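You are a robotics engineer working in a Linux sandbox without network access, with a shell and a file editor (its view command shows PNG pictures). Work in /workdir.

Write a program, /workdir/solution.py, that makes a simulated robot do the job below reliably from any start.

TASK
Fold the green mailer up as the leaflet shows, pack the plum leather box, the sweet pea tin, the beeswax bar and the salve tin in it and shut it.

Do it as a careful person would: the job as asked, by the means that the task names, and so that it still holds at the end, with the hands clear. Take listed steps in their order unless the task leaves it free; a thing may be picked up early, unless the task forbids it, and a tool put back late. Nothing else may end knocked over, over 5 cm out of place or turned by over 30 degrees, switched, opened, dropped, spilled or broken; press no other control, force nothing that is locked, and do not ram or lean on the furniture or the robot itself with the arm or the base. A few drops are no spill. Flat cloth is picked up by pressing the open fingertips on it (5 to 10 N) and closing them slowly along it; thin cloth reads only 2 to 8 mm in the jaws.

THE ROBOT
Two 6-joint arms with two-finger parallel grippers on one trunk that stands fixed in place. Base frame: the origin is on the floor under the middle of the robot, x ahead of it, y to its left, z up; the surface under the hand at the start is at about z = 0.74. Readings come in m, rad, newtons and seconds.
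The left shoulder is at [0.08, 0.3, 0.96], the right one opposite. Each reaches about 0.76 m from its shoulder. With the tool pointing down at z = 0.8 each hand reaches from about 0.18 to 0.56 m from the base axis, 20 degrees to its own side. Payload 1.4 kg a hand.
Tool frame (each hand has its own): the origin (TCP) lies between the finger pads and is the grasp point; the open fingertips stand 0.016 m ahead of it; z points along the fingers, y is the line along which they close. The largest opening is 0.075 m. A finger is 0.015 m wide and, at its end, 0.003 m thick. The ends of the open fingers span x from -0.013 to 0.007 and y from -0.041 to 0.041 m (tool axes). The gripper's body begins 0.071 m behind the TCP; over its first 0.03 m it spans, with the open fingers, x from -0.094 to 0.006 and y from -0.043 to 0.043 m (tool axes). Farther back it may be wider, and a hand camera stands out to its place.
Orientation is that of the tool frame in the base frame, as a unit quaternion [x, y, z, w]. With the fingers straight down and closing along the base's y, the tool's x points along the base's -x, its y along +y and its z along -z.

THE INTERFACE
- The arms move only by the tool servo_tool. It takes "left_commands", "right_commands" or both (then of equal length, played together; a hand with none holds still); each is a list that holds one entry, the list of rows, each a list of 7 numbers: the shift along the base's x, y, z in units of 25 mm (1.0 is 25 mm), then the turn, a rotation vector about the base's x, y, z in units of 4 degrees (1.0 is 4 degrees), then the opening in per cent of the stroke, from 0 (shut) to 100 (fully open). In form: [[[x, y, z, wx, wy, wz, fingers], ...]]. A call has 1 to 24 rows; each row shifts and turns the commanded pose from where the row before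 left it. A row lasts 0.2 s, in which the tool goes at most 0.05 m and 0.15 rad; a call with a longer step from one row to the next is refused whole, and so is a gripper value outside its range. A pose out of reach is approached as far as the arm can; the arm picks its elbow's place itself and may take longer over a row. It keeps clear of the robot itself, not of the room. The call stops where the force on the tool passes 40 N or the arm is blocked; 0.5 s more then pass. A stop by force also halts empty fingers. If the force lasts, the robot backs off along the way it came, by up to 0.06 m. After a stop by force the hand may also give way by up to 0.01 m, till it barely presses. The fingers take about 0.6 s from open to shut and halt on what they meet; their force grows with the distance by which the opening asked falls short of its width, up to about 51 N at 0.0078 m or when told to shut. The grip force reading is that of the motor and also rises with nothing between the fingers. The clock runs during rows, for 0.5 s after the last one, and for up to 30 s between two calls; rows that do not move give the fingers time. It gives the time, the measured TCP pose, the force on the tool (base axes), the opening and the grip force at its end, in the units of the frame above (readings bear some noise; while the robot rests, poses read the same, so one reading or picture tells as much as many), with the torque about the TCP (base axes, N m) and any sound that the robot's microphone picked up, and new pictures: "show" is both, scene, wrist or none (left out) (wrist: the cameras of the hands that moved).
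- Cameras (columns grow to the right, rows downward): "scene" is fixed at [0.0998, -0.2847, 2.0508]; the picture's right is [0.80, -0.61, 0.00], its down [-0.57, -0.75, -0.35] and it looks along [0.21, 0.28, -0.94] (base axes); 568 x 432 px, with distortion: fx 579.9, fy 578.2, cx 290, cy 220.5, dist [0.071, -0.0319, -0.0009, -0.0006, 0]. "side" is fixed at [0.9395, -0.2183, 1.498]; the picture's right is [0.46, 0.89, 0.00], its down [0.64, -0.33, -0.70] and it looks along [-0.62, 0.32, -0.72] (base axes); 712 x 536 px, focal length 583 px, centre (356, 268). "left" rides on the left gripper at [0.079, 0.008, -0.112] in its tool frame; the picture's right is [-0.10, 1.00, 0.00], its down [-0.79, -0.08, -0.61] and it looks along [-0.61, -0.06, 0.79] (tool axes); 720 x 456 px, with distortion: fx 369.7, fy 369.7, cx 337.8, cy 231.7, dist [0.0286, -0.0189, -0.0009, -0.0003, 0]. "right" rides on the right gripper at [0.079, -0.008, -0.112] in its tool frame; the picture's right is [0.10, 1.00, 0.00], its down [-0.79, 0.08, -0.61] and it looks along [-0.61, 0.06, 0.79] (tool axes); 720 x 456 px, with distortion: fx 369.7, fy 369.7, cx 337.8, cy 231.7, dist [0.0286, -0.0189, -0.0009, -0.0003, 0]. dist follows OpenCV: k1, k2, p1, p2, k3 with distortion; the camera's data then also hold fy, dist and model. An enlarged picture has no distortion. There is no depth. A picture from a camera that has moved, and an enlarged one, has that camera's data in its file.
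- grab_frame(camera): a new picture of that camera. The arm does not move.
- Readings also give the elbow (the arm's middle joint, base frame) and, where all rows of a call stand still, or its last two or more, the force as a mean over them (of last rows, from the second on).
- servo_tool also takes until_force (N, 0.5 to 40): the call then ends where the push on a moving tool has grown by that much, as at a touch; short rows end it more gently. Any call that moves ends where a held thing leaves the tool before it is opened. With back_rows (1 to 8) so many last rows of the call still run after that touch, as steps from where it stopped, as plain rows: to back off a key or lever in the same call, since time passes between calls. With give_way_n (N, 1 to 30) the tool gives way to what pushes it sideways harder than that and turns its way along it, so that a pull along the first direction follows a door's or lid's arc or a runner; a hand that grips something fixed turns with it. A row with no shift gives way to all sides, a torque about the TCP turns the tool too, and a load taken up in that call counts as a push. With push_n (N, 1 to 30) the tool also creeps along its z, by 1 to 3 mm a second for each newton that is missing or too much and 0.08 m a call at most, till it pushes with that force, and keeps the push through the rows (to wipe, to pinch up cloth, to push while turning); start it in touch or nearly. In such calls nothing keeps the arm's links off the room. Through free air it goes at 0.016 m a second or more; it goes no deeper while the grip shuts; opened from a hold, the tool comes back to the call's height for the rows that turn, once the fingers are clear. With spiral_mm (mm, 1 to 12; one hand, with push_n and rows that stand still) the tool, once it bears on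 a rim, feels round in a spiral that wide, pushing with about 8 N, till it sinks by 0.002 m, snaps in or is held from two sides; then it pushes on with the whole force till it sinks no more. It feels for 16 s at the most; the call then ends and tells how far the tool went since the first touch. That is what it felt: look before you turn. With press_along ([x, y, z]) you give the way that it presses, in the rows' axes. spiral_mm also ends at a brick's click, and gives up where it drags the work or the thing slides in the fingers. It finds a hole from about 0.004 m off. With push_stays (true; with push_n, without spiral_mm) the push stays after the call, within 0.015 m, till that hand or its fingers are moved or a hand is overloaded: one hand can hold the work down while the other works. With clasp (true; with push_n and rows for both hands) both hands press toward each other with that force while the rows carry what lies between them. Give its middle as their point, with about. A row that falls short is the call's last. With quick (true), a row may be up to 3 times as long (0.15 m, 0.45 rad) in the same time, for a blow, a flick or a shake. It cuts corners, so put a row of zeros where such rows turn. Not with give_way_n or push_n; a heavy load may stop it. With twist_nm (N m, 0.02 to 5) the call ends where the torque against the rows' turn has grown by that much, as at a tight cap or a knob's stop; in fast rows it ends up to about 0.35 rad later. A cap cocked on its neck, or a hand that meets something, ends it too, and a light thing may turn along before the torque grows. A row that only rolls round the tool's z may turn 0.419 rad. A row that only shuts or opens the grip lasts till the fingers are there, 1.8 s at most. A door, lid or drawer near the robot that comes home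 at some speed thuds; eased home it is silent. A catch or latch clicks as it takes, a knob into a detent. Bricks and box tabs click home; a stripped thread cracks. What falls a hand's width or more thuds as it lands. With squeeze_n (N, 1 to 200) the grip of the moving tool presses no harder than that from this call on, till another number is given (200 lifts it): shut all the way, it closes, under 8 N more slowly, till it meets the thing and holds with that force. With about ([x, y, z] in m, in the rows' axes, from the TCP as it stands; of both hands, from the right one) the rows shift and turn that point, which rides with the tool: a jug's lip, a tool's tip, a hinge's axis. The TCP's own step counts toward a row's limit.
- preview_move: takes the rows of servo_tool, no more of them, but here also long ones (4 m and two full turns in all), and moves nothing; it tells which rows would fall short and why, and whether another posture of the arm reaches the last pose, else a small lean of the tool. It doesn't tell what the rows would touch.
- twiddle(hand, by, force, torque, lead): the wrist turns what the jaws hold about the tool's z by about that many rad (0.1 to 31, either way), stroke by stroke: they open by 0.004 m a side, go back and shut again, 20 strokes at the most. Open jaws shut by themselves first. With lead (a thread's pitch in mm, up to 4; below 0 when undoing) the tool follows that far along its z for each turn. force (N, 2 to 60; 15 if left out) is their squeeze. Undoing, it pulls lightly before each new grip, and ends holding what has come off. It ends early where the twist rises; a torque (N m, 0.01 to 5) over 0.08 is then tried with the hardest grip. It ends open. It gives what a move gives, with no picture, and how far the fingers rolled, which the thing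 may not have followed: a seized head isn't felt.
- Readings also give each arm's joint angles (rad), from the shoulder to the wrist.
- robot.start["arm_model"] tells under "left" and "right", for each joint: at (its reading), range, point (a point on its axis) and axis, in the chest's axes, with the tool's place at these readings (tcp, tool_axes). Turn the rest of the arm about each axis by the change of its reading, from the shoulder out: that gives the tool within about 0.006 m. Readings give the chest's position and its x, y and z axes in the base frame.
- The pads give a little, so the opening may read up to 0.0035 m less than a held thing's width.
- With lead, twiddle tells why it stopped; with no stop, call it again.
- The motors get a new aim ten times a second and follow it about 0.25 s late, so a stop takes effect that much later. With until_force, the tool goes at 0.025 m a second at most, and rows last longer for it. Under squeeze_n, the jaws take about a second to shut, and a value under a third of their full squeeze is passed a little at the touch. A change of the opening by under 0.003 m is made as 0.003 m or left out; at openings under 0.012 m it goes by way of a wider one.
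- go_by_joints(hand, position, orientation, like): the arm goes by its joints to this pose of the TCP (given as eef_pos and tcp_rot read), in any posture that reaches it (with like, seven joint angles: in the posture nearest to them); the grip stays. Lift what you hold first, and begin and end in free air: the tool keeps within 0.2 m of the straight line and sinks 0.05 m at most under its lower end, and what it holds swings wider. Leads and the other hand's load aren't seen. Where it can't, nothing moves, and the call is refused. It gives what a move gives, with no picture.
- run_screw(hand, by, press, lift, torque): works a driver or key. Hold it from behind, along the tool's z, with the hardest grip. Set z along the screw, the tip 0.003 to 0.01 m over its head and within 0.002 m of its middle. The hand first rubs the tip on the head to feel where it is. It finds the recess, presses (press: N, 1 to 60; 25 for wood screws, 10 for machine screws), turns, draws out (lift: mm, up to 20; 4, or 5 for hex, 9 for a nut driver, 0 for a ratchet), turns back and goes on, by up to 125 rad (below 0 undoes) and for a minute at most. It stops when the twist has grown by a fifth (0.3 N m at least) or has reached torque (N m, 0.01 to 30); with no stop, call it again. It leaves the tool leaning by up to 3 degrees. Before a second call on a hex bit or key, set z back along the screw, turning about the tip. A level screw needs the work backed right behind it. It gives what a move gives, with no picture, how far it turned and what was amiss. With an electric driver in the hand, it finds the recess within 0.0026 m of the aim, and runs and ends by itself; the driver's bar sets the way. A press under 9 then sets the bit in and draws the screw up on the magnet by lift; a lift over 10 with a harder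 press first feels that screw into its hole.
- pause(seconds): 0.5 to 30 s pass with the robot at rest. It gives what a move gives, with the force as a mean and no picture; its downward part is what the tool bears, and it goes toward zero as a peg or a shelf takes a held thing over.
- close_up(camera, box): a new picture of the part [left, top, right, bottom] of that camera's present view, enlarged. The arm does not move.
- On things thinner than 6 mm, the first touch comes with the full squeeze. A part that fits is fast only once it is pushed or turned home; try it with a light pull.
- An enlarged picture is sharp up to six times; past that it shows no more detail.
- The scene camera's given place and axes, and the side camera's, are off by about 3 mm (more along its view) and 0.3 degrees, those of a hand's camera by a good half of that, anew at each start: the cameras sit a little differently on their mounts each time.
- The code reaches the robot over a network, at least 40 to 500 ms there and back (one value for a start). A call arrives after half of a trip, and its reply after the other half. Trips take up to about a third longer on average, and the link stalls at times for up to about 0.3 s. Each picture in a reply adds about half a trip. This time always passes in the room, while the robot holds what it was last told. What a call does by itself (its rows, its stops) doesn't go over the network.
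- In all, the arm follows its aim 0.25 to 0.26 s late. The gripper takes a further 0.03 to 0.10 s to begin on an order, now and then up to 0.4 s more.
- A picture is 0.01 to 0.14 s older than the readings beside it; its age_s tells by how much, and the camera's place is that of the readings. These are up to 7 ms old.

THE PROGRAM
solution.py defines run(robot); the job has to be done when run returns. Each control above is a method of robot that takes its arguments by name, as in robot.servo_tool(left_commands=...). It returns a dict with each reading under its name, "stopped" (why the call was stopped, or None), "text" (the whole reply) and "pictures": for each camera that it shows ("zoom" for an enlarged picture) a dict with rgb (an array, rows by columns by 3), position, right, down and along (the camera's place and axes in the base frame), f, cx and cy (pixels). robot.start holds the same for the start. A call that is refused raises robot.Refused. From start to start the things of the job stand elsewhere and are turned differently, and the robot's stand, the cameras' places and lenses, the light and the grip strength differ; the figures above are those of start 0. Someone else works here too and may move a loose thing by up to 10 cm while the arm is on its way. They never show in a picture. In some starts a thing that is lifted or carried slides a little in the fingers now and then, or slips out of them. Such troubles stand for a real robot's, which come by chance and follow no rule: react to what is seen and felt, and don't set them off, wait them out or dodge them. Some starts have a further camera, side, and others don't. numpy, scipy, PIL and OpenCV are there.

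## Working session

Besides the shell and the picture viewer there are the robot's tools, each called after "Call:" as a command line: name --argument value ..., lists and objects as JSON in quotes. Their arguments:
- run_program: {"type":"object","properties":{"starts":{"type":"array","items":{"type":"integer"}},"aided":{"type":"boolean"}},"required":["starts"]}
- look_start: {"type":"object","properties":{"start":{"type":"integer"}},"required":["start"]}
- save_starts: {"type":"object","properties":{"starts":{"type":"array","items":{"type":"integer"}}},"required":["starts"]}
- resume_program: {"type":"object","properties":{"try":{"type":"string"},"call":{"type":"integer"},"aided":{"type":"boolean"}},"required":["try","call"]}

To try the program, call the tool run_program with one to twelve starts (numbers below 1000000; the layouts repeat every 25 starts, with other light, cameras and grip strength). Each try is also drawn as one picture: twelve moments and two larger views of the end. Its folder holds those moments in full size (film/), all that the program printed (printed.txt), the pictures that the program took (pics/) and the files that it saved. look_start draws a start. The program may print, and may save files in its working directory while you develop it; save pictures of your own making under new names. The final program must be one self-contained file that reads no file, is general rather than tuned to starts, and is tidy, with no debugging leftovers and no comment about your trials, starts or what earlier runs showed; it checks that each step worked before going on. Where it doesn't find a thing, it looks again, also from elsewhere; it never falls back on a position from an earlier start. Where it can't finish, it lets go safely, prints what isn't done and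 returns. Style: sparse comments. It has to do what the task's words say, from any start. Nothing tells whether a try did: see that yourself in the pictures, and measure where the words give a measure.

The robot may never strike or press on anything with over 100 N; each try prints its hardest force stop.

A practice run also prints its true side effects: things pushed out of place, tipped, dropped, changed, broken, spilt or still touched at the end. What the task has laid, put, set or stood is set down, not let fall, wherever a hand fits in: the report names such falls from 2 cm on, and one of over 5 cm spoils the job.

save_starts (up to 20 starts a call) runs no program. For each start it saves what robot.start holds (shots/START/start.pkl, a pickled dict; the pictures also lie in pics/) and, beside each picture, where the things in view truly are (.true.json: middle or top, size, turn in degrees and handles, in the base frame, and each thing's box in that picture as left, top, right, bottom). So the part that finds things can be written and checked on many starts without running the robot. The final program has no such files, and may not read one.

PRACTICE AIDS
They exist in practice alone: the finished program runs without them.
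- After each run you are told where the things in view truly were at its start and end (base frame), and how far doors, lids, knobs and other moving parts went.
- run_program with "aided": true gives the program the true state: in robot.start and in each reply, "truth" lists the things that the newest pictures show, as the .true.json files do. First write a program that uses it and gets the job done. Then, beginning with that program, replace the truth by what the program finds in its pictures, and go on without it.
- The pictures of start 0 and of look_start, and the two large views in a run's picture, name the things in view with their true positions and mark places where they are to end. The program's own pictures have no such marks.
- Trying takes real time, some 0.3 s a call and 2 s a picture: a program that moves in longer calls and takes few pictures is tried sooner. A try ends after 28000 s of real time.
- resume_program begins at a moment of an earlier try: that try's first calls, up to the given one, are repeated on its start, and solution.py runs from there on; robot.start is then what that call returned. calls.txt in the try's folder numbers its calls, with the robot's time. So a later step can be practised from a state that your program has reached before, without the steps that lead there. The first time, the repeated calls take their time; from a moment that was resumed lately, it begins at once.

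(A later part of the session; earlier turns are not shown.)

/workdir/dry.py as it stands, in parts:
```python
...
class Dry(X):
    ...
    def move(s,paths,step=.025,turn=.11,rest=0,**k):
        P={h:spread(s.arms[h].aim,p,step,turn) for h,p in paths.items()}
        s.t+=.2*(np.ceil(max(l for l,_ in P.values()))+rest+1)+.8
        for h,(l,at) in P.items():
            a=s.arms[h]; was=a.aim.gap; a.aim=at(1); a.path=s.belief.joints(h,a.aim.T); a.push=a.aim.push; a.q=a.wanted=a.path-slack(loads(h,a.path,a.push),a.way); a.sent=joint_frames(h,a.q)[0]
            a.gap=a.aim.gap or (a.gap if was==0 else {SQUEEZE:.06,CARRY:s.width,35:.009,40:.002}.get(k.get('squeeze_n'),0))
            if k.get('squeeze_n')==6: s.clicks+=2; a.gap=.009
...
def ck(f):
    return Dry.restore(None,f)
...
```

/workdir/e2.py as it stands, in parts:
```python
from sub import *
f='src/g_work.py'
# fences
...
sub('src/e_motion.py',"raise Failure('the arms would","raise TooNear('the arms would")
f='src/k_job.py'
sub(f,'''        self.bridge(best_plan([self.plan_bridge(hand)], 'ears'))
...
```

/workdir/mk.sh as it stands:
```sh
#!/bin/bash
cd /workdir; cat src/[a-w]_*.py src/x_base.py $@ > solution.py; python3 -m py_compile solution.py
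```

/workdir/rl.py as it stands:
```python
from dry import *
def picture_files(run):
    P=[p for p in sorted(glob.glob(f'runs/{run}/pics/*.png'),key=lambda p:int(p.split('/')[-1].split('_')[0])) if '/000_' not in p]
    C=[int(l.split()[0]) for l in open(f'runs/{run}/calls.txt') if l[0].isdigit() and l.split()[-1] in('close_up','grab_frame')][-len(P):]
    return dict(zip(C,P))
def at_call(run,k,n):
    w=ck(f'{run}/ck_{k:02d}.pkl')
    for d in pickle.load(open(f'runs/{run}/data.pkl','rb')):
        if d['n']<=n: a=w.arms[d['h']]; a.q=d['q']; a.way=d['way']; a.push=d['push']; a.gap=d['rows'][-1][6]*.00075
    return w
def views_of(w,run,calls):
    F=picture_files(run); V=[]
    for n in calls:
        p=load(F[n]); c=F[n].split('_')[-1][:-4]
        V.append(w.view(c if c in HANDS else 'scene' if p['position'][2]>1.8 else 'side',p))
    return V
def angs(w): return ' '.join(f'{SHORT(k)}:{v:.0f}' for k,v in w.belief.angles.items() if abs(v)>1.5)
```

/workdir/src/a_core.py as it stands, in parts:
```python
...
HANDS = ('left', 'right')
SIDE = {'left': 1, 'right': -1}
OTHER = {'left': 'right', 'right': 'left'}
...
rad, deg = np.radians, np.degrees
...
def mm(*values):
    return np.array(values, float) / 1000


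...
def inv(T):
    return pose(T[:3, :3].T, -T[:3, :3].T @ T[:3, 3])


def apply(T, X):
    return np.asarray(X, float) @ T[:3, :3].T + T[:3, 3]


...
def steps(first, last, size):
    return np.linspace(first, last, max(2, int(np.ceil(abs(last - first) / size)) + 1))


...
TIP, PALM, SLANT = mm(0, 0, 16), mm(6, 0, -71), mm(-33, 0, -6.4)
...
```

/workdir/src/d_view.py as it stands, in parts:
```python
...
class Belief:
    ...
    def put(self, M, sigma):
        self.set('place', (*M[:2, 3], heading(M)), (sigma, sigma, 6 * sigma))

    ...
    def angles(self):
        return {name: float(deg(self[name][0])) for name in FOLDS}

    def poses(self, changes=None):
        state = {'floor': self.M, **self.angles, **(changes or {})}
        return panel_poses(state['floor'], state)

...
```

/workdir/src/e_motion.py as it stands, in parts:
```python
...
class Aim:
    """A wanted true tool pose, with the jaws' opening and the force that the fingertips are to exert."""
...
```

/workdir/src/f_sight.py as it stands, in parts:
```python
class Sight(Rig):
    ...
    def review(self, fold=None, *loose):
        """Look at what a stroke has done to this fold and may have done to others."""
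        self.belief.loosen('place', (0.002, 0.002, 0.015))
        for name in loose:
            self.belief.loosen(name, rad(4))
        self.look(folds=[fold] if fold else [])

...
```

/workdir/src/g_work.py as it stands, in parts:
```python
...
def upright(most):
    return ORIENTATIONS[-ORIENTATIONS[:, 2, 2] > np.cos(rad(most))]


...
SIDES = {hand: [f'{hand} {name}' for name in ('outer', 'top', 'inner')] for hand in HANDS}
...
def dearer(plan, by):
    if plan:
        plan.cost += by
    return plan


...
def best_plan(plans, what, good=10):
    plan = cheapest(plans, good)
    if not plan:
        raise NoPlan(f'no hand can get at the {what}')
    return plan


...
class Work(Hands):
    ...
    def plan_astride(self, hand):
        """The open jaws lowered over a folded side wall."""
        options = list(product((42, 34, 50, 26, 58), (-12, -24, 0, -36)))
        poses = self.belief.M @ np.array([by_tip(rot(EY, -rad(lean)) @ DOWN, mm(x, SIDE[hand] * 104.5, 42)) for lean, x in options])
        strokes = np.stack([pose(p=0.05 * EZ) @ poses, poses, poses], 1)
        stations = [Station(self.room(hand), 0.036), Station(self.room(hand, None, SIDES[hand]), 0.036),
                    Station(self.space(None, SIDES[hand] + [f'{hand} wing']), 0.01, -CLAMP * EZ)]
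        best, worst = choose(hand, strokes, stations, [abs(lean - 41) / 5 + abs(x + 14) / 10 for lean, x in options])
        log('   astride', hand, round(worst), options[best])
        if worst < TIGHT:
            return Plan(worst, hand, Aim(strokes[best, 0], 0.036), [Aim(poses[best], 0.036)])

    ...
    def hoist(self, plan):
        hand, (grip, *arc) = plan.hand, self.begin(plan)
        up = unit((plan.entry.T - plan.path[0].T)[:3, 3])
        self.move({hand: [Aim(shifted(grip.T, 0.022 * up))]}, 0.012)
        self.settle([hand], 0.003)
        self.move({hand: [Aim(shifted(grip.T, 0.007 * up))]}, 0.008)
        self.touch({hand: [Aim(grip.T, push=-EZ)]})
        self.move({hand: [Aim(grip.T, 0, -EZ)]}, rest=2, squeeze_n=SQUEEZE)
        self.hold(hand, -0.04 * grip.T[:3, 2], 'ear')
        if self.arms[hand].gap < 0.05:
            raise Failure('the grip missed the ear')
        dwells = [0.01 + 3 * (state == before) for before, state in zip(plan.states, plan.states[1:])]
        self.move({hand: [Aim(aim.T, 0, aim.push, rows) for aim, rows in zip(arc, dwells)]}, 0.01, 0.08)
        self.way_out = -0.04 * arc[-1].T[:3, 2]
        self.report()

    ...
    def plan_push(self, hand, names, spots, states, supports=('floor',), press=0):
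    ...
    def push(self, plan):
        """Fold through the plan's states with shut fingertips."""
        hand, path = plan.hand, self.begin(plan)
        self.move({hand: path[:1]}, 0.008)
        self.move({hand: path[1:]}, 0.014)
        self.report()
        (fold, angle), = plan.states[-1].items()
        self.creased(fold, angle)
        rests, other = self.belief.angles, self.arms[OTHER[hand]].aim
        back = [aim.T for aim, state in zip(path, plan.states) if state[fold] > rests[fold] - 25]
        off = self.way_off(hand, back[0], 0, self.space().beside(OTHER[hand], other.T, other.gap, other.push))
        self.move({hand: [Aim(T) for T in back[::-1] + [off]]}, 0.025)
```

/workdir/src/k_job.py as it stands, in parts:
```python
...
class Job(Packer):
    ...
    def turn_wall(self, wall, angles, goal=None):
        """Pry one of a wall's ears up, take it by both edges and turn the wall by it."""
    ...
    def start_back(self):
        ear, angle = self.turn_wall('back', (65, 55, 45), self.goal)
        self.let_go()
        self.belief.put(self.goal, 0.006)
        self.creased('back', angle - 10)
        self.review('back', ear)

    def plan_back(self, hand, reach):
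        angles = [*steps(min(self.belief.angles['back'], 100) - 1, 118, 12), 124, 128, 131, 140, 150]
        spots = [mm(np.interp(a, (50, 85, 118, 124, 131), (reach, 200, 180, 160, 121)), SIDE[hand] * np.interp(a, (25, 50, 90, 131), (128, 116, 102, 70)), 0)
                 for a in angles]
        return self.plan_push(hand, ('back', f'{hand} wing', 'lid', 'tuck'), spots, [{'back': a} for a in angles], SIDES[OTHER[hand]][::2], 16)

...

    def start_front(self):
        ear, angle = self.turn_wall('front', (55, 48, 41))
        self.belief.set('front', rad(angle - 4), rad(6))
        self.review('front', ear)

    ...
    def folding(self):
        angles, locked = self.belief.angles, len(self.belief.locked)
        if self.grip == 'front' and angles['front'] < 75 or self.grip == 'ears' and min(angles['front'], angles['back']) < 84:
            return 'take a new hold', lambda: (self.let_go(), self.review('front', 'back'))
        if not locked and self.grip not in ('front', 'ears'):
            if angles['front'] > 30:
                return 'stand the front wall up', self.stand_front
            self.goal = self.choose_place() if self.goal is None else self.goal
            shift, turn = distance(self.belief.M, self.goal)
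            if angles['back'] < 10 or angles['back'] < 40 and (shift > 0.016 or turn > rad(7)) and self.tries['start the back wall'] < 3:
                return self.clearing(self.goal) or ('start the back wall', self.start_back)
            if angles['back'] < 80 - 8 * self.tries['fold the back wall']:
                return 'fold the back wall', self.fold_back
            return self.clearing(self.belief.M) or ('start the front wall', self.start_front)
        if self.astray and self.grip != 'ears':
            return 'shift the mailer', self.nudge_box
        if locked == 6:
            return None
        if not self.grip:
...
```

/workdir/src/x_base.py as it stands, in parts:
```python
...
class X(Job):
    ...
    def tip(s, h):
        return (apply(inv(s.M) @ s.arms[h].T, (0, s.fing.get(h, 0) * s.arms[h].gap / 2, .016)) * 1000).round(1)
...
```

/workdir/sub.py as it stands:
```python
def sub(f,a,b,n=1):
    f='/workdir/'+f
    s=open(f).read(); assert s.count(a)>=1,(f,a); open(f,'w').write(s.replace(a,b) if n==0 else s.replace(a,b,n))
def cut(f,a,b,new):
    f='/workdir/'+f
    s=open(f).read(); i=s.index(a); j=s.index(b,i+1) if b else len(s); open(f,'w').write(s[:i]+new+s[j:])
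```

```bash
cd /workdir; cat > t2.py <<'EOF'
from rl import *
def trial(w,hand,s0,y0,bend):
    s=SIDE[hand]; wing=f'{hand} wing'
    A=[*steps(w.belief.angles['back']-1,118,12),124,128,131,140,150]
    spots=[mm(np.interp(a,(50,85,118,124,131),(s0,200,180,160,121)),s*np.interp(a,(50,90,131),(y0,102,70)),0) for a in A]
    S=[{'back':a,wing:np.interp(a,(A[0],A[0]+10,60,90),(bend/2,bend,bend,0))} for a in A]
    p=w.plan_push(hand,('back',wing,'lid','tuck'),spots,S,SIDES[OTHER[hand]][::2],16)
    if not p: return '     -      '
    T=inv(w.belief.poses(S[0])['lid'])@p.path[0].T; tip=apply(T,TIP)*1000
    return f'{p.cost:3.0f} s{-tip[2]:2.0f} l{deg(np.arccos(T[2,2])):3.0f}'
for st in eval(sys.argv[1]):
    w=ck(f'042_start{st}/ck_03.pkl'); w.bounds=np.r_[w.bounds[:3],.355]; put(w,back=23,Lfe=0,Rfe=0)
    print(st,w.belief['place']*(1,1,57.3),'home',w.home[:2])
    for s0,y0,bend in ((200,112,0),(200,112,10),(180,110,10),(165,104,10)):
        print('   ',s0,y0,bend,[trial(w,h,s0,y0,bend) for h in HANDS],flush=True)
EOF
python3 t2.py "(0,3,5,8)" > /tmp/a.txt & python3 t2.py "(13,16,20,22)" > /tmp/b.txt; wait; cat /tmp/a.txt /tmp/b.txt
```

```text
0 [ 0.382  0.094 -0.427] home [0.308 0.09 ]
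    200 112 0 ['     -      ', '128 s20 l106']
    200 112 10 ['157 s28 l120', '     -      ']
    180 110 10 [' 89 s22 l110', ' 76 s22 l108']
    165 104 10 [' 95 s24 l113', '105 s21 l107']
3 [ 0.382  0.051 -0.441] home [0.35 0.07]
    200 112 0 [' 99 s19 l105', '     -      ']
    200 112 10 [' 80 s19 l105', '121 s24 l114']
    180 110 10 [' 82 s21 l107', ' 91 s17 l101']
    165 104 10 [' 94 s22 l110', '101 s21 l107']
5 [ 0.409 -0.011  5.883] home [ 0.435 -0.029]
    200 112 0 [' 84 s15 l 98', '147 s22 l110']
    200 112 10 [' 66 s15 l 99', '124 s25 l115']
    180 110 10 [' 86 s18 l102', ' 74 s23 l110']
    165 104 10 ['105 s21 l108', ' 82 s24 l113']
8 [  0.434  -0.129 -10.781] home [ 0.434 -0.131]
    200 112 0 [' 56 s26 l118', '     -      ']
    200 112 10 [' 54 s20 l105', '140 s25 l114']
    180 110 10 [' 56 s26 l115', '125 s26 l115']
    165 104 10 [' 57 s28 l119', '126 s26 l116']
13 [ 0.387 -0.134 19.265] home [ 0.386 -0.136]
    200 112 0 ['100 s13 l 94', '     -      ']
    200 112 10 [' 71 s10 l 90', '     -      ']
    180 110 10 [' 94 s16 l 98', '     -      ']
    165 104 10 ['117 s18 l103', '     -      ']
16 [ 0.422  0.031 -4.946] home [0.422 0.03 ]
    200 112 0 ['     -      ', '114 s20 l106']
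    200 112 10 ['135 s24 l111', '103 s20 l106']
    180 110 10 ['120 s27 l118', ' 89 s19 l103']
    165 104 10 ['121 s28 l119', '104 s21 l107']
20 [ 0.386 -0.011  2.616] home [0.456 0.031]
    200 112 0 [' 86 s17 l100', '146 s23 l111']
    200 112 10 [' 68 s17 l101', '104 s21 l107']
    180 110 10 [' 86 s18 l102', '101 s23 l110']
    165 104 10 ['111 s20 l105', '107 s26 l115']
22 [ 0.386 -0.007  1.547] home [ 0.383 -0.005]
    200 112 0 ['     -      ', ' 96 s19 l104']
    200 112 10 ['127 s23 l111', ' 78 s19 l105']
    180 110 10 ['     -      ', ' 79 s20 l105']
    165 104 10 ['146 s26 l117', ' 91 s23 l111']
```

```bash
cd /workdir; cat > e5.py <<'EOF'
from sub import *
f='src/k_job.py'
cut(f,'''    def plan_back(self''','''    def start_front''','''    def plan_back(self, hand, along, across):
        """The shut fingers reach in under a wing, which gives a little, and lead the lid over."""
        wing, angles = f'{hand} wing', [*steps(min(self.belief.angles['back'], 100) - 1, 118, 12), 124, 128, 131, 140, 150]
        spots = [mm(np.interp(a, (50, 85, 118, 124, 131), (along, 200, 180, 160, 121)), SIDE[hand] * np.interp(a, (50, 90, 131), (across, 102, 70)), 0)
                 for a in angles]
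        states = [{'back': a, wing: max(self.belief.angles[wing], np.interp(a, (23, 33, 60, 90), (5, 10, 10, 0)))} for a in angles]
        return self.plan_push(hand, ('back', wing, 'lid', 'tuck'), spots, states, SIDES[OTHER[hand]][::2], 16)

    def fold_back(self):
        """Fold the back wall far over, so that it springs back to upright."""
        low = self.belief.angles['back'] < 40
        plans = (dearer(self.plan_back(hand, *spot), extra + 40 * low * self.tries[hand + ' lid push'])
                 for *spot, extra in ((200, 112, 0), (185, 107, 15)) for hand in HANDS)
        plan = best_plan(plans, 'lid', 85)
        self.tries[plan.hand + ' lid push'] += 1
        self.push(plan)
        self.review('back', 'lid', 'left back ear', 'right back ear', f'{plan.hand} wing')

''')
sub(f,"self.turn_wall('back', (65, 55, 45), self.goal)","self.turn_wall('back', (69, 65, 55, 45), self.goal)")
sub(f,"""            if angles['back'] < 10 or angles['back'] < 40 and (shift > 0.016 or turn > rad(7)) and self.tries['start the back wall'] < 3:
""","""            again = shift > 0.016 or turn > rad(7) or angles['back'] < 20
            if angles['back'] < 10 or angles['back'] < 40 and again and self.tries['start the back wall'] < 2 + self.tries['fold the back wall']:
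""")
sub('src/g_work.py',"""        (fold, angle), = plan.states[-1].items()
""","""        fold, angle = next(iter(plan.states[-1].items()))
""")
EOF
python3 e5.py; (python3 dry.py "(0,5,8,13,17,20)" 1 > /tmp/a.txt 2>&1 &  python3 dry.py "(1,3,7,16,22,23)" 1 > /tmp/b.txt 2>&1; wait); grep -h -E "^[0-9]+ " /tmp/a.txt /tmp/b.txt | cut -c1-330; grep -h "hoist .* back" /tmp/a.txt /tmp/b.txt | awk '{print $4, ($5<25)}' | sort | uniq -c
```

```text
0 start the back wall t=114 cpu=4 ["!! ValueError('The truth value of an array with more than one element is ambiguous. Use a.any() or a.all()')", 'start the back wall', "!! ValueError('The truth value of an array with more than one element is ambiguous. Use a.any() or a.all()')", 'start the back wall', "!! ValueError('The truth
5 start the back wall t=116 cpu=3 ["!! ValueError('The truth value of an array with more than one element is ambiguous. Use a.any() or a.all()')", 'start the back wall', "!! ValueError('The truth value of an array with more than one element is ambiguous. Use a.any() or a.all()')", 'start the back wall', "!! ValueError('The truth
8 start the back wall t=104 cpu=2 ['move the beeswax bar aside', "!! ValueError('The truth value of an array with more than one element is ambiguous. Use a.any() or a.all()')", 'start the back wall', "!! ValueError('The truth value of an array with more than one element is ambiguous. Use a.any() or a.all()')", 'start the back wa
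13 start the back wall t=135 cpu=3 ['move the beeswax bar aside', "!! ValueError('The truth value of an array with more than one element is ambiguous. Use a.any() or a.all()')", 'start the back wall', "!! ValueError('The truth value of an array with more than one element is ambiguous. Use a.any() or a.all()')", 'start the back w
17 start the back wall t=89 cpu=2 ["!! ValueError('The truth value of an array with more than one element is ambiguous. Use a.any() or a.all()')", 'start the back wall', "!! ValueError('The truth value of an array with more than one element is ambiguous. Use a.any() or a.all()')", 'start the back wall', "!! ValueError('The truth
20 start the back wall t=89 cpu=2 ["!! ValueError('The truth value of an array with more than one element is ambiguous. Use a.any() or a.all()')", 'start the back wall', "!! ValueError('The truth value of an array with more than one element is ambiguous. Use a.any() or a.all()')", 'start the back wall', "!! ValueError('The truth
1 start the back wall t=111 cpu=3 ["!! ValueError('The truth value of an array with more than one element is ambiguous. Use a.any() or a.all()')", 'start the back wall', "!! ValueError('The truth value of an array with more than one element is ambiguous. Use a.any() or a.all()')", 'start the back wall', "!! ValueError('The truth
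3 start the back wall t=113 cpu=3 ["!! ValueError('The truth value of an array with more than one element is ambiguous. Use a.any() or a.all()')", 'start the back wall', "!! ValueError('The truth value of an array with more than one element is ambiguous. Use a.any() or a.all()')", 'start the back wall', "!! ValueError('The truth
7 start the back wall t=111 cpu=3 ["!! ValueError('The truth value of an array with more than one element is ambiguous. Use a.any() or a.all()')", 'start the back wall', "!! ValueError('The truth value of an array with more than one element is ambiguous. Use a.any() or a.all()')", 'start the back wall', "!! ValueError('The truth
16 start the back wall t=134 cpu=3 ['move the salve tin aside', "!! ValueError('The truth value of an array with more than one element is ambiguous. Use a.any() or a.all()')", 'start the back wall', "!! ValueError('The truth value of an array with more than one element is ambiguous. Use a.any() or a.all()')", 'start the back wal
22 start the back wall t=114 cpu=3 ["!! ValueError('The truth value of an array with more than one element is ambiguous. Use a.any() or a.all()')", 'start the back wall', "!! ValueError('The truth value of an array with more than one element is ambiguous. Use a.any() or a.all()')", 'start the back wall', "!! ValueError('The trut
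23 start the back wall t=132 cpu=3 ['move the beeswax bar aside', "!! ValueError('The truth value of an array with more than one element is ambiguous. Use a.any() or a.all()')", 'start the back wall', "!! ValueError('The truth value of an array with more than one element is ambiguous. Use a.any() or a.all()')", 'start the back w
     12 45 0
     12 55 0
     12 65 0
     12 69 0
    110 69 1
```

```bash
cd /workdir; python3 - <<'EOF'
from sub import *
f='src/g_work.py'
cut(f,"        dwells = [","        self.way_out = -0.04 * arc","""        self.move({hand: [Aim(B.T, 0, B.push, 0.01 + 3 * np.allclose(A.T, B.T)) for A, B in zip((grip, *arc), arc)]}, 0.01, 0.08)
""")
EOF
(python3 dry.py "(0,5,8,13,17,20)" 1 > /tmp/a.txt 2>&1 &  python3 dry.py "(1,3,7,16,22,23)" 1 > /tmp/b.txt 2>&1; wait); grep -h -E "^[0-9]+ " /tmp/a.txt /tmp/b.txt | cut -c1-330; grep -h "hoist .* back" /tmp/a.txt /tmp/b.txt | awk '{print $4, ($5<25)}' | sort | uniq -c;  grep -h "hoist .* front" /tmp/a.txt /tmp/b.txt | awk '{print $4, ($5<25)}' | sort | uniq -c
```

```text
0 None t=567 cpu=44 ['pack item 3 of 4', 'pack item 4 of 4']
5 None t=545 cpu=45 ['pack item 4 of 4']
8 None t=573 cpu=55 ['move the beeswax bar aside']
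13 None t=579 cpu=50 ['move the beeswax bar aside']
17 None t=576 cpu=55 ['pack item 4 of 4']
20 None t=537 cpu=49 []
1 None t=529 cpu=47 []
3 None t=547 cpu=45 ['pack item 4 of 4']
7 None t=552 cpu=54 ['pack item 4 of 4']
16 None t=545 cpu=44 ['move the salve tin aside']
22 None t=527 cpu=50 []
23 None t=570 cpu=47 ['move the beeswax bar aside', 'pack item 4 of 4']
      3 45 0
      3 55 0
      3 65 0
      3 69 0
     25 69 1
      4 41 0
      5 41 1
      8 48 0
     23 48 1
     31 55 0
      5 55 1
```

```bash
cd /workdir; cat exp.py; ./mk.sh exp.py; python3 -m py_compile solution.py; rm -rf /tmp/src_043; cp -r src /tmp/src_043
```

```text
@guard
def run(robot):
    x=X(robot); log('RESULT', x.work()); x.checkpoint('end'); x.report()
```

Call:
run_program --starts '[102,104,106,109,110,111,112,114,115,118,119,121]' --aided true

```text
start 102: the program ran to its end; ended at 981 s after 512 calls; force stops 1, the hardest at 40 N; side effects: none; picture: runs/043_start102/film.png
truly, at the start (base frame, m): green mailer middle [0.376, 0.053, 0.741], turned -93.0 degrees; plum leather box middle [0.579, -0.196, 0.749], turned 85.0 degrees; green mailer inside top [0.38, 0.053, 0.743], turned -93.0 degrees; sweet pea tin middle [0.381, 0.348, 0.748], turned 174.0 degrees; beeswax bar middle [0.437, 0.411, 0.748], turned 12.0 degrees; salve tin middle [0.448, -0.283, 0.749], turned 20.0 degrees; green mailer right front ear middle [0.27, -0.076, 0.741], turned to -0.0 degrees (shut 90.0, open 0.0); green mailer right outer wall middle [0.369, -0.089, 0.741], turned to 0.0 degrees (shut 90.0, open 0.0); green mailer right wall top middle [0.367, -0.126, 0.741], turned to 0.0 degrees (shut 90.0, open 0.0); green mailer front wall middle [0.276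, 0.058, 0.741], turned to 0.0 degrees (shut 90.0, open 0.0); green mailer right inner wall middle [0.365, -0.163, 0.741], turned to 0.0 degrees (shut 90.0, open 0.0); green mailer left front ear middle [0.284, 0.193, 0.741], turned to -0.0 degrees (shut 90.0, open 0.0); green mailer left wall top middle [0.386, 0.233, 0.741], turned to 0.0 degrees (shut 90.0, open 0.0); green mailer left outer wall middle [0.384, 0.196, 0.741], turned to 0.0 degrees (shut 90.0, open 0.0); green mailer left inner wall middle [0.387, 0.27, 0.741], turned to 0.0 degrees (shut 90.0, open 0.0); green mailer right back ear middle [0.468, -0.087, 0.741], turned to 0.0 degrees (shut 90.0, open 0.0)
truly, at the end (base frame, m): green mailer middle [0.488, 0.045, 0.741], turned 172.0 degrees; plum leather box middle [0.408, 0.027, 0.752], turned -98.0 degrees; green mailer inside top [0.488, 0.041, 0.743], turned 172.0 degrees; sweet pea tin middle [0.492, 0.03, 0.751], turned -55.0 degrees; beeswax bar middle [0.544, -0.013, 0.751], turned 172.0 degrees; salve tin middle [0.451, 0.009, 0.752], turned 3.0 degrees; green mailer right front ear middle [0.389, 0.096, 0.774], turned to 89.6 degrees (shut 90.0, open 0.0); green mailer right wall top middle [0.384, 0.06, 0.81], turned to 88.9 degrees (shut 90.0, open 0.0); green mailer right outer wall middle [0.381, 0.061, 0.776], turned to 89.6 degrees (shut 90.0, open 0.0); green mailer right lid wing middle [0.386, 0.019, 0.875], turned to 89.6 degrees (shut 90.0, open 0.0); green mailer right inner wall middle [0.388, 0.06, 0.776], turned to 90.5 degrees (shut 90.0, open 0.0); green mailer front wall middle [0.498, 0.11, 0.775], turned to 91.1 degrees (shut 90.0, open 0.0); green mailer right back ear middle [0.379, 0.024, 0.774], turned to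 89.6 degrees (shut 90.0, open 0.0); green mailer lid middle [0.479, -0.02, 0.874], turned to 1.4 degrees (shut 90.0, open 0.0); green mailer tuck flap middle [0.483, 0.01, 0.931], turned to 104.4 degrees (shut 90.0, open 0.0); pusher block middle [0.6, -0.36, 0.76], turned 90.0 degrees
truly, parts that move: green mailer right front ear turns from 90 (shut) to 0 (open) degrees: -0 at the start, -0 to 166.3 on the way, 89.6 at the end; green mailer right outer wall turns from 90 (shut) to 0 (open) degrees: 0 at the start, 0 to 90.3 on the way, 89.6 at the end; green mailer right wall top turns from 90 (shut) to 0 (open) degrees: 0 at the start, -0.1 to 98.2 on the way, 88.9 at the end; green mailer front wall turns from 90 (shut) to 0 (open) degrees: 0 at the start, 0 to 91.1 on the way, 91.1 at the end; green mailer right inner wall turns from 90 (shut) to 0 (open) degrees: 0 at the start, -0.1 to 110 on the way, 90.5 at the end; green mailer left front ear turns from 90 (shut) to 0 (open) degrees: -0 at the start, -0 to 163.2 on the way, 89.6 at the end; green mailer left wall top turns from 90 (shut) to 0 (open) degrees: 0 at the start, 0 to 96.4 on the way, 89.4 at the end; green mailer left outer wall turns from 90 (shut) to 0 (open) degrees: 0 at the start, -1.2 to 90.3 on the way, 89.6 at the end
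Could not pack item 4 of 4 at this try: the sweet pea tin has moved
Could not shut the lid at this try: a hand was held up (out of reach)
Could not shut the lid at this try: a hand was held up (out of reach)
Could not shut the lid at this try: the mailer has moved
Could not fold the tuck at this try: no hand can get at the side wall
Could not shift the mailer at this try: no hand can get at the side wall
Could not shift the mailer at this try: no hand can get at the side wall
Could not shift the mailer at this try: there is no clear way for the hands
Could not fold the tuck at this try: there is no clear way for the hands
Could not fold the tuck at this try: there is no clear way for the hands
Could not fold the tuck at this try: the mailer has moved
Could not fold the right wing at this try: a hand was held up (stopped in row 18 (left hand): the force on the tool passed its limit at 40 N (the readings are from after the stop); the commanded pose is now the measured one)

start 104: the program ran to its end; ended at 428 s after 193 calls; force stops 0; side effects: none; picture: runs/043_start104/film.png
truly, at the start (base frame, m): green mailer middle [0.302, -0.008, 0.741], turned -94.0 degrees; plum leather box middle [0.213, -0.353, 0.749], turned -156.0 degrees; green mailer inside top [0.306, -0.008, 0.743], turned -94.0 degrees; sweet pea tin middle [0.552, 0.236, 0.748], turned -67.0 degrees; beeswax bar middle [0.294, 0.314, 0.748], turned -131.0 degrees; salve tin middle [0.347, -0.422, 0.749], turned -24.0 degrees; green mailer left outer wall middle [0.312, 0.134, 0.741], turned to 0.0 degrees (shut 90.0, open 0.0); green mailer right back ear middle [0.391, -0.15, 0.741], turned to 0.0 degrees (shut 90.0, open 0.0); green mailer right wall top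 middle [0.289, -0.187, 0.741], turned to 0.0 degrees (shut 90.0, open 0.0); green mailer right outer wall middle [0.292, -0.15, 0.741], turned to 0.0 degrees (shut 90.0, open 0.0); green mailer left wall top middle [0.314, 0.171, 0.741], turned to 0.0 degrees (shut 90.0, open 0.0); green mailer right inner wall middle [0.287, -0.224, 0.741], turned to 0.0 degrees (shut 90.0, open 0.0); green mailer left back ear middle [0.41, 0.12, 0.741], turned to 0.0 degrees (shut 90.0, open 0.0); green mailer left front ear middle [0.212, 0.133, 0.741], turned to -0.0 degrees (shut 90.0, open 0.0); green mailer left inner wall middle [0.317, 0.208, 0.741], turned to 0.0 degrees (shut 90.0, open 0.0); green mailer back wall middle [0.402, -0.015, 0.741], turned to -0.0 degrees (shut 90.0, open 0.0)
truly, at the end (base frame, m): green mailer middle [0.414, -0.021, 0.741], turned -93.0 degrees; plum leather box middle [0.213, -0.353, 0.749], turned -156.0 degrees; green mailer inside top [0.418, -0.021, 0.743], turned -93.0 degrees; sweet pea tin middle [0.552, 0.236, 0.748], turned -67.0 degrees; beeswax bar middle [0.294, 0.314, 0.748], turned -131.0 degrees; salve tin middle [0.347, -0.422, 0.749], turned -24.0 degrees; green mailer right lid wing middle [0.511, -0.148, 0.871], turned to 1.3 degrees (shut 90.0, open 0.0); green mailer left front ear middle [0.334, 0.118, 0.767], turned to 1.2 degrees (shut 90.0, open 0.0); green mailer tuck flap middle [0.543, -0.027, 0.961], turned to -0.0 degrees (shut 90.0, open 0.0); green mailer front wall middle [0.326, -0.017, 0.767], turned to 50.3 degrees (shut 90.0, open 0.0); green mailer lid middle [0.517, -0.026, 0.869], turned to 0.9 degrees (shut 90.0, open 0.0); green mailer left outer wall middle [0.421, 0.121, 0.742], turned to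 0.2 degrees (shut 90.0, open 0.0); green mailer left wall top middle [0.423, 0.159, 0.742], turned to 0.1 degrees (shut 90.0, open 0.0); green mailer right back ear middle [0.456, -0.13, 0.781], turned to 85.5 degrees (shut 90.0, open 0.0); green mailer back wall middle [0.49, -0.024, 0.774], turned to 73.5 degrees (shut 90.0, open 0.0); green mailer right front ear middle [0.345, -0.122, 0.786], turned to 90.3 degrees (shut 90.0, open 0.0)
truly, parts that move: green mailer left outer wall turns from 90 (shut) to 0 (open) degrees: 0 at the start, -0.1 to 0.8 on the way, 0.2 at the end; green mailer right back ear turns from 90 (shut) to 0 (open) degrees: 0 at the start, -15.2 to 159.5 on the way, 85.5 at the end; green mailer right wall top turns from 90 (shut) to 0 (open) degrees: 0 at the start, 0 to 1.1 on the way, -0 at the end; green mailer right outer wall turns from 90 (shut) to 0 (open) degrees: 0 at the start, -0.5 to 1.2 on the way, 0 at the end; green mailer left wall top turns from 90 (shut) to 0 (open) degrees: 0 at the start, -0.8 to 0.2 on the way, 0.1 at the end; green mailer right inner wall turns from 90 (shut) to 0 (open) degrees: 0 at the start, -0.1 to 1.2 on the way, 0 at the end; green mailer left back ear turns from 90 (shut) to 0 (open) degrees: 0 at the start, -15 to 0 on the way, -8.1 at the end; green mailer left front ear turns from 90 (shut) to 0 (open) degrees: -0 at the start, -0.1 to 1.4 on the way, 1.2 at the end
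Could not brace the walls at this try: there is no clear way for the hands
Could not brace the walls at this try: there is no clear way for the hands
Could not brace the walls at this try: there is no clear way for the hands
Could not brace the walls at this try: there is no clear way for the hands
Could not brace the walls at this try: there is no clear way for the hands

start 106: the program ran to its end; ended at 679 s after 396 calls; force stops 0; side effects: none; picture: runs/043_start106/film.png
truly, at the start (base frame, m): green mailer middle [0.415, 0.062, 0.741], turned -81.0 degrees; plum leather box middle [0.373, -0.25, 0.749], turned 156.0 degrees; green mailer inside top [0.419, 0.063, 0.743], turned -81.0 degrees; sweet pea tin middle [0.52, 0.322, 0.748], turned 42.0 degrees; beeswax bar middle [0.615, 0.308, 0.748], turned 116.0 degrees; salve tin middle [0.679, -0.222, 0.749], turned -55.0 degrees; green mailer left wall top middle [0.387, 0.24, 0.741], turned to 0.0 degrees (shut 90.0, open 0.0); green mailer right front ear middle [0.338, -0.086, 0.741], turned to -0.0 degrees (shut 90.0, open 0.0); green mailer left outer wall middle [0.393, 0.203, 0.741], turned to 0.0 degrees (shut 90.0, open 0.0); green mailer left inner wall middle [0.382, 0.276, 0.741], turned to 0.0 degrees (shut 90.0, open 0.0); green mailer left front ear middle [0.296, 0.181, 0.741], turned to -0.0 degrees (shut 90.0, open 0.0); green mailer right wall top middle [0.443, -0.115, 0.741], turned to 0.0 degrees (shut 90.0, open 0.0); green mailer right outer wall middle [0.437, -0.078, 0.741], turned to 0.0 degrees (shut 90.0, open 0.0); green mailer left back ear middle [0.492, 0.211, 0.741], turned to 0.0 degrees (shut 90.0, open 0.0); green mailer right inner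 wall middle [0.448, -0.152, 0.741], turned to 0.0 degrees (shut 90.0, open 0.0); green mailer front wall middle [0.316, 0.047, 0.741], turned to 0.0 degrees (shut 90.0, open 0.0)
truly, at the end (base frame, m): green mailer middle [0.365, 0.058, 0.741], turned -100.0 degrees; plum leather box middle [0.373, -0.25, 0.749], turned 156.0 degrees; green mailer inside top [0.369, 0.057, 0.743], turned -100.0 degrees; sweet pea tin middle [0.52, 0.322, 0.748], turned 42.0 degrees; beeswax bar middle [0.615, 0.307, 0.748], turned 116.0 degrees; salve tin middle [0.679, -0.222, 0.749], turned -55.0 degrees; green mailer left lid wing middle [0.488, 0.16, 0.87], turned to 1.3 degrees (shut 90.0, open 0.0); green mailer left front ear middle [0.322, 0.172, 0.786], turned to 90.1 degrees (shut 90.0, open 0.0); green mailer left back ear middle [0.435, 0.165, 0.78], turned to 63.7 degrees (shut 90.0, open 0.0); green mailer left wall top middle [0.397, 0.235, 0.742], turned to 0.1 degrees (shut 90.0, open 0.0); green mailer left inner wall middle [0.403, 0.271, 0.742], turned to -0.1 degrees (shut 90.0, open 0.0); green mailer left outer wall middle [0.39, 0.198, 0.742], turned to 0.0 degrees (shut 90.0, open 0.0); green mailer right inner wall middle [0.337, -0.102, 0.793], turned to 60.4 degrees (shut 90.0, open 0.0); green mailer tuck flap middle [0.493, 0.035, 0.961], turned to -0.0 degrees (shut 90.0, open 0.0); green mailer right wall top middle [0.335, -0.116, 0.761], turned to 45.0 degrees (shut 90.0, open 0.0); green mailer lid middle [0.467, 0.04, 0.869], turned to -0.5 degrees (shut 90.0, open 0.0)
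truly, parts that move: green mailer left wall top turns from 90 (shut) to 0 (open) degrees: 0 at the start, -0.7 to 0.1 on the way, 0.1 at the end; green mailer right front ear turns from 90 (shut) to 0 (open) degrees: -0 at the start, -0 to 164.3 on the way, 86.8 at the end; green mailer left outer wall turns from 90 (shut) to 0 (open) degrees: 0 at the start, 0 to 1 on the way, 0 at the end; green mailer left inner wall turns from 90 (shut) to 0 (open) degrees: 0 at the start, -0.5 to 0 on the way, -0.1 at the end; green mailer left front ear turns from 90 (shut) to 0 (open) degrees: -0 at the start, -0 to 169 on the way, 90.1 at the end; green mailer right wall top turns from 90 (shut) to 0 (open) degrees: 0 at the start, -0.2 to 84.1 on the way, 45 at the end; green mailer right outer wall turns from 90 (shut) to 0 (open) degrees: 0 at the start, -0.1 to 76.5 on the way, 13.6 at the end; green mailer left back ear turns from 90 (shut) to 0 (open) degrees: 0 at the start, -13 to 154.2 on the way, 63.7 at the end
Could not fold the right side at this try: a hand was held up (stopped in row 20 (right hand): the arm was blocked (hand on something outside); the commanded pose is now the measured one)

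start 109: the program ran to its end; ended at 492 s after 259 calls; force stops 0; side effects: none; picture: runs/043_start109/film.png
truly, at the start (base frame, m): green mailer middle [0.378, -0.022, 0.741], turned -75.0 degrees; plum leather box middle [0.583, -0.204, 0.749], turned -156.0 degrees; green mailer inside top [0.382, -0.021, 0.743], turned -75.0 degrees; sweet pea tin middle [0.564, 0.289, 0.748], turned 128.0 degrees; beeswax bar middle [0.404, 0.32, 0.748], turned -41.0 degrees; salve tin middle [0.308, -0.31, 0.749], turned -7.0 degrees; green mailer left wall top middle [0.331, 0.152, 0.741], turned to 0.0 degrees (shut 90.0, open 0.0); green mailer left inner wall middle [0.321, 0.187, 0.741], turned to 0.0 degrees (shut 90.0, open 0.0); green mailer left outer wall middle [0.341, 0.116, 0.741], turned to 0.0 degrees (shut 90.0, open 0.0); green mailer left front ear middle [0.247, 0.082, 0.741], turned to -0.0 degrees (shut 90.0, open 0.0); green mailer right front ear middle [0.318, -0.178, 0.741], turned to -0.0 degrees (shut 90.0, open 0.0); green mailer front wall middle [0.282, -0.048, 0.741], turned to 0.0 degrees (shut 90.0, open 0.0); green mailer right outer wall middle [0.416, -0.159, 0.741], turned to 0.0 degrees (shut 90.0, open 0.0); green mailer left back ear middle [0.439, 0.134, 0.741], turned to 0.0 degrees (shut 90.0, open 0.0); green mailer right wall top middle [0.426, -0.195, 0.741], turned to 0.0 degrees (shut 90.0, open 0.0); green mailer right inner wall middle [0.435, -0.231, 0.741], turned to 0.0 degrees (shut 90.0, open 0.0)
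truly, at the end (base frame, m): green mailer middle [0.409, -0.014, 0.742], turned -90.0 degrees; plum leather box middle [0.585, -0.203, 0.749], turned -156.0 degrees; green mailer inside top [0.413, -0.014, 0.743], turned -90.0 degrees; sweet pea tin middle [0.564, 0.289, 0.748], turned 128.0 degrees; beeswax bar middle [0.404, 0.32, 0.748], turned -41.0 degrees; salve tin middle [0.308, -0.31, 0.749], turned -7.0 degrees; green mailer right inner wall middle [0.408, -0.231, 0.742], turned to -0.0 degrees (shut 90.0, open 0.0); green mailer right front ear middle [0.343, -0.12, 0.786], turned to 87.2 degrees (shut 90.0, open 0.0); green mailer left inner wall middle [0.41, 0.203, 0.743], turned to 0.9 degrees (shut 90.0, open 0.0); green mailer right wall top middle [0.408, -0.194, 0.742], turned to 0.2 degrees (shut 90.0, open 0.0); green mailer left front ear middle [0.322, 0.121, 0.767], turned to 1.1 degrees (shut 90.0, open 0.0); green mailer left wall top middle [0.41, 0.166, 0.742], turned to 0.6 degrees (shut 90.0, open 0.0); green mailer right outer wall middle [0.408, -0.157, 0.741], turned to -0.0 degrees (shut 90.0, open 0.0); green mailer left outer wall middle [0.41, 0.128, 0.742], turned to 0.1 degrees (shut 90.0, open 0.0); green mailer right back ear middle [0.466, -0.123, 0.785], turned to 83.0 degrees (shut 90.0, open 0.0); green mailer right lid wing middle [0.544, -0.137, 0.856], turned to 0.0 degrees (shut 90.0, open 0.0)
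truly, parts that move: green mailer left wall top turns from 90 (shut) to 0 (open) degrees: 0 at the start, -0.9 to 2.3 on the way, 0.6 at the end; green mailer left inner wall turns from 90 (shut) to 0 (open) degrees: 0 at the start, -0.6 to 1.3 on the way, 0.9 at the end; green mailer left outer wall turns from 90 (shut) to 0 (open) degrees: 0 at the start, -3 to 0.7 on the way, 0.1 at the end; green mailer left front ear turns from 90 (shut) to 0 (open) degrees: -0 at the start, -0 to 1.2 on the way, 1.1 at the end; green mailer right front ear turns from 90 (shut) to 0 (open) degrees: -0 at the start, -0 to 164.6 on the way, 87.2 at the end; green mailer front wall turns from 90 (shut) to 0 (open) degrees: 0 at the start, 0 to 86 on the way, 49.5 at the end; green mailer right outer wall turns from 90 (shut) to 0 (open) degrees: 0 at the start, 0 to 1.4 on the way, -0 at the end; green mailer left back ear turns from 90 (shut) to 0 (open) degrees: 0 at the start, -10.4 to 51.4 on the way, -2.7 at the end
Could not start the back wall at this try: the ear did not rise
Could not raise the back wall at this try: there is no clear way for the hands
Could not raise the back wall at this try: there is no clear way for the hands
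Could not raise the back wall at this try: there is no clear way for the hands
Could not raise the back wall at this try: there is no clear way for the hands
Could not raise the back wall at this try: there is no clear way for the hands

start 110: the program ran to its end; ended at 438 s after 215 calls; force stops 0; side effects: none; picture: runs/043_start110/film.png
truly, at the start (base frame, m): green mailer middle [0.371, -0.09, 0.741], turned -104.0 degrees; plum leather box middle [0.44, -0.481, 0.749], turned -40.0 degrees; green mailer inside top [0.375, -0.09, 0.743], turned -104.0 degrees; sweet pea tin middle [0.535, 0.183, 0.748], turned -166.0 degrees; beeswax bar middle [0.29, 0.164, 0.748], turned 141.0 degrees; salve tin middle [0.643, -0.333, 0.749], turned 92.0 degrees; green mailer right outer wall middle [0.337, -0.228, 0.741], turned to 0.0 degrees (shut 90.0, open 0.0); green mailer right wall top middle [0.328, -0.264, 0.741], turned to 0.0 degrees (shut 90.0, open 0.0); green mailer left front ear middle [0.306, 0.065, 0.741], turned to -0.0 degrees (shut 90.0, open 0.0); green mailer right inner wall middle [0.32, -0.3, 0.741], turned to 0.0 degrees (shut 90.0, open 0.0); green mailer right front ear middle [0.243, -0.197, 0.741], turned to -0.0 degrees (shut 90.0, open 0.0); green mailer front wall middle [0.273, -0.066, 0.741], turned to 0.0 degrees (shut 90.0, open 0.0); green mailer right back ear middle [0.435, -0.244, 0.741], turned to 0.0 degrees (shut 90.0, open 0.0); green mailer left outer wall middle [0.405, 0.049, 0.741], turned to 0.0 degrees (shut 90.0, open 0.0); green mailer left wall top middle [0.413, 0.085, 0.741], turned to 0.0 degrees (shut 90.0, open 0.0); green mailer left inner wall middle [0.422, 0.121, 0.741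], turned to 0.0 degrees (shut 90.0, open 0.0)
truly, at the end (base frame, m): green mailer middle [0.397, -0.091, 0.748], turned -91.0 degrees; plum leather box middle [0.44, -0.481, 0.749], turned -40.0 degrees; green mailer inside top [0.401, -0.091, 0.749], turned -91.0 degrees; sweet pea tin middle [0.535, 0.183, 0.748], turned -166.0 degrees; beeswax bar middle [0.339, 0.221, 0.748], turned 120.0 degrees; salve tin middle [0.652, -0.334, 0.749], turned 92.0 degrees; green mailer right front ear middle [0.295, -0.223, 0.758], turned to 0.2 degrees (shut 90.0, open 0.0); green mailer right inner wall middle [0.391, -0.307, 0.749], turned to -0.0 degrees (shut 90.0, open 0.0); green mailer right wall top middle [0.392, -0.27, 0.748], turned to 0.0 degrees (shut 90.0, open 0.0); green mailer right outer wall middle [0.393, -0.233, 0.748], turned to 0.4 degrees (shut 90.0, open 0.0); green mailer right back ear middle [0.492, -0.227, 0.747], turned to 9.8 degrees (shut 90.0, open 0.0); green mailer left inner wall middle [0.402, 0.126, 0.749], turned to -0.2 degrees (shut 90.0, open 0.0); green mailer front wall middle [0.297, -0.088, 0.758], turned to 0.6 degrees (shut 90.0, open 0.0); green mailer left wall top middle [0.401, 0.089, 0.749], turned to 0.1 degrees (shut 90.0, open 0.0); green mailer left front ear middle [0.301, 0.047, 0.758], turned to 0.1 degrees (shut 90.0, open 0.0); green mailer left outer wall middle [0.4, 0.052, 0.748], turned to 0.7 degrees (shut 90.0, open 0.0)
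truly, parts that move: green mailer right outer wall turns from 90 (shut) to 0 (open) degrees: 0 at the start, 0 to 0.4 on the way, 0.4 at the end; green mailer right wall top turns from 90 (shut) to 0 (open) degrees: 0 at the start, -0.9 to 0 on the way, 0 at the end; green mailer left front ear turns from 90 (shut) to 0 (open) degrees: -0 at the start, -0 to 0.1 on the way, 0.1 at the end; green mailer right inner wall turns from 90 (shut) to 0 (open) degrees: 0 at the start, -0.6 to 0 on the way, -0 at the end; green mailer right front ear turns from 90 (shut) to 0 (open) degrees: -0 at the start, -0 to 0.3 on the way, 0.2 at the end; green mailer front wall turns from 90 (shut) to 0 (open) degrees: 0 at the start, 0 to 0.7 on the way, 0.6 at the end; green mailer right back ear turns from 90 (shut) to 0 (open) degrees: 0 at the start, -0.3 to 28.8 on the way, 9.8 at the end; green mailer left outer wall turns from 90 (shut) to 0 (open) degrees: 0 at the start, -0.4 to 0.7 on the way, 0.7 at the end
Could not start the back wall at this try: the ear did not rise
Could not start the back wall at this try: the ear did not rise

start 111: the program ran to its end; ended at 685 s after 362 calls; force stops 0; side effects: none; picture: runs/043_start111/film.png
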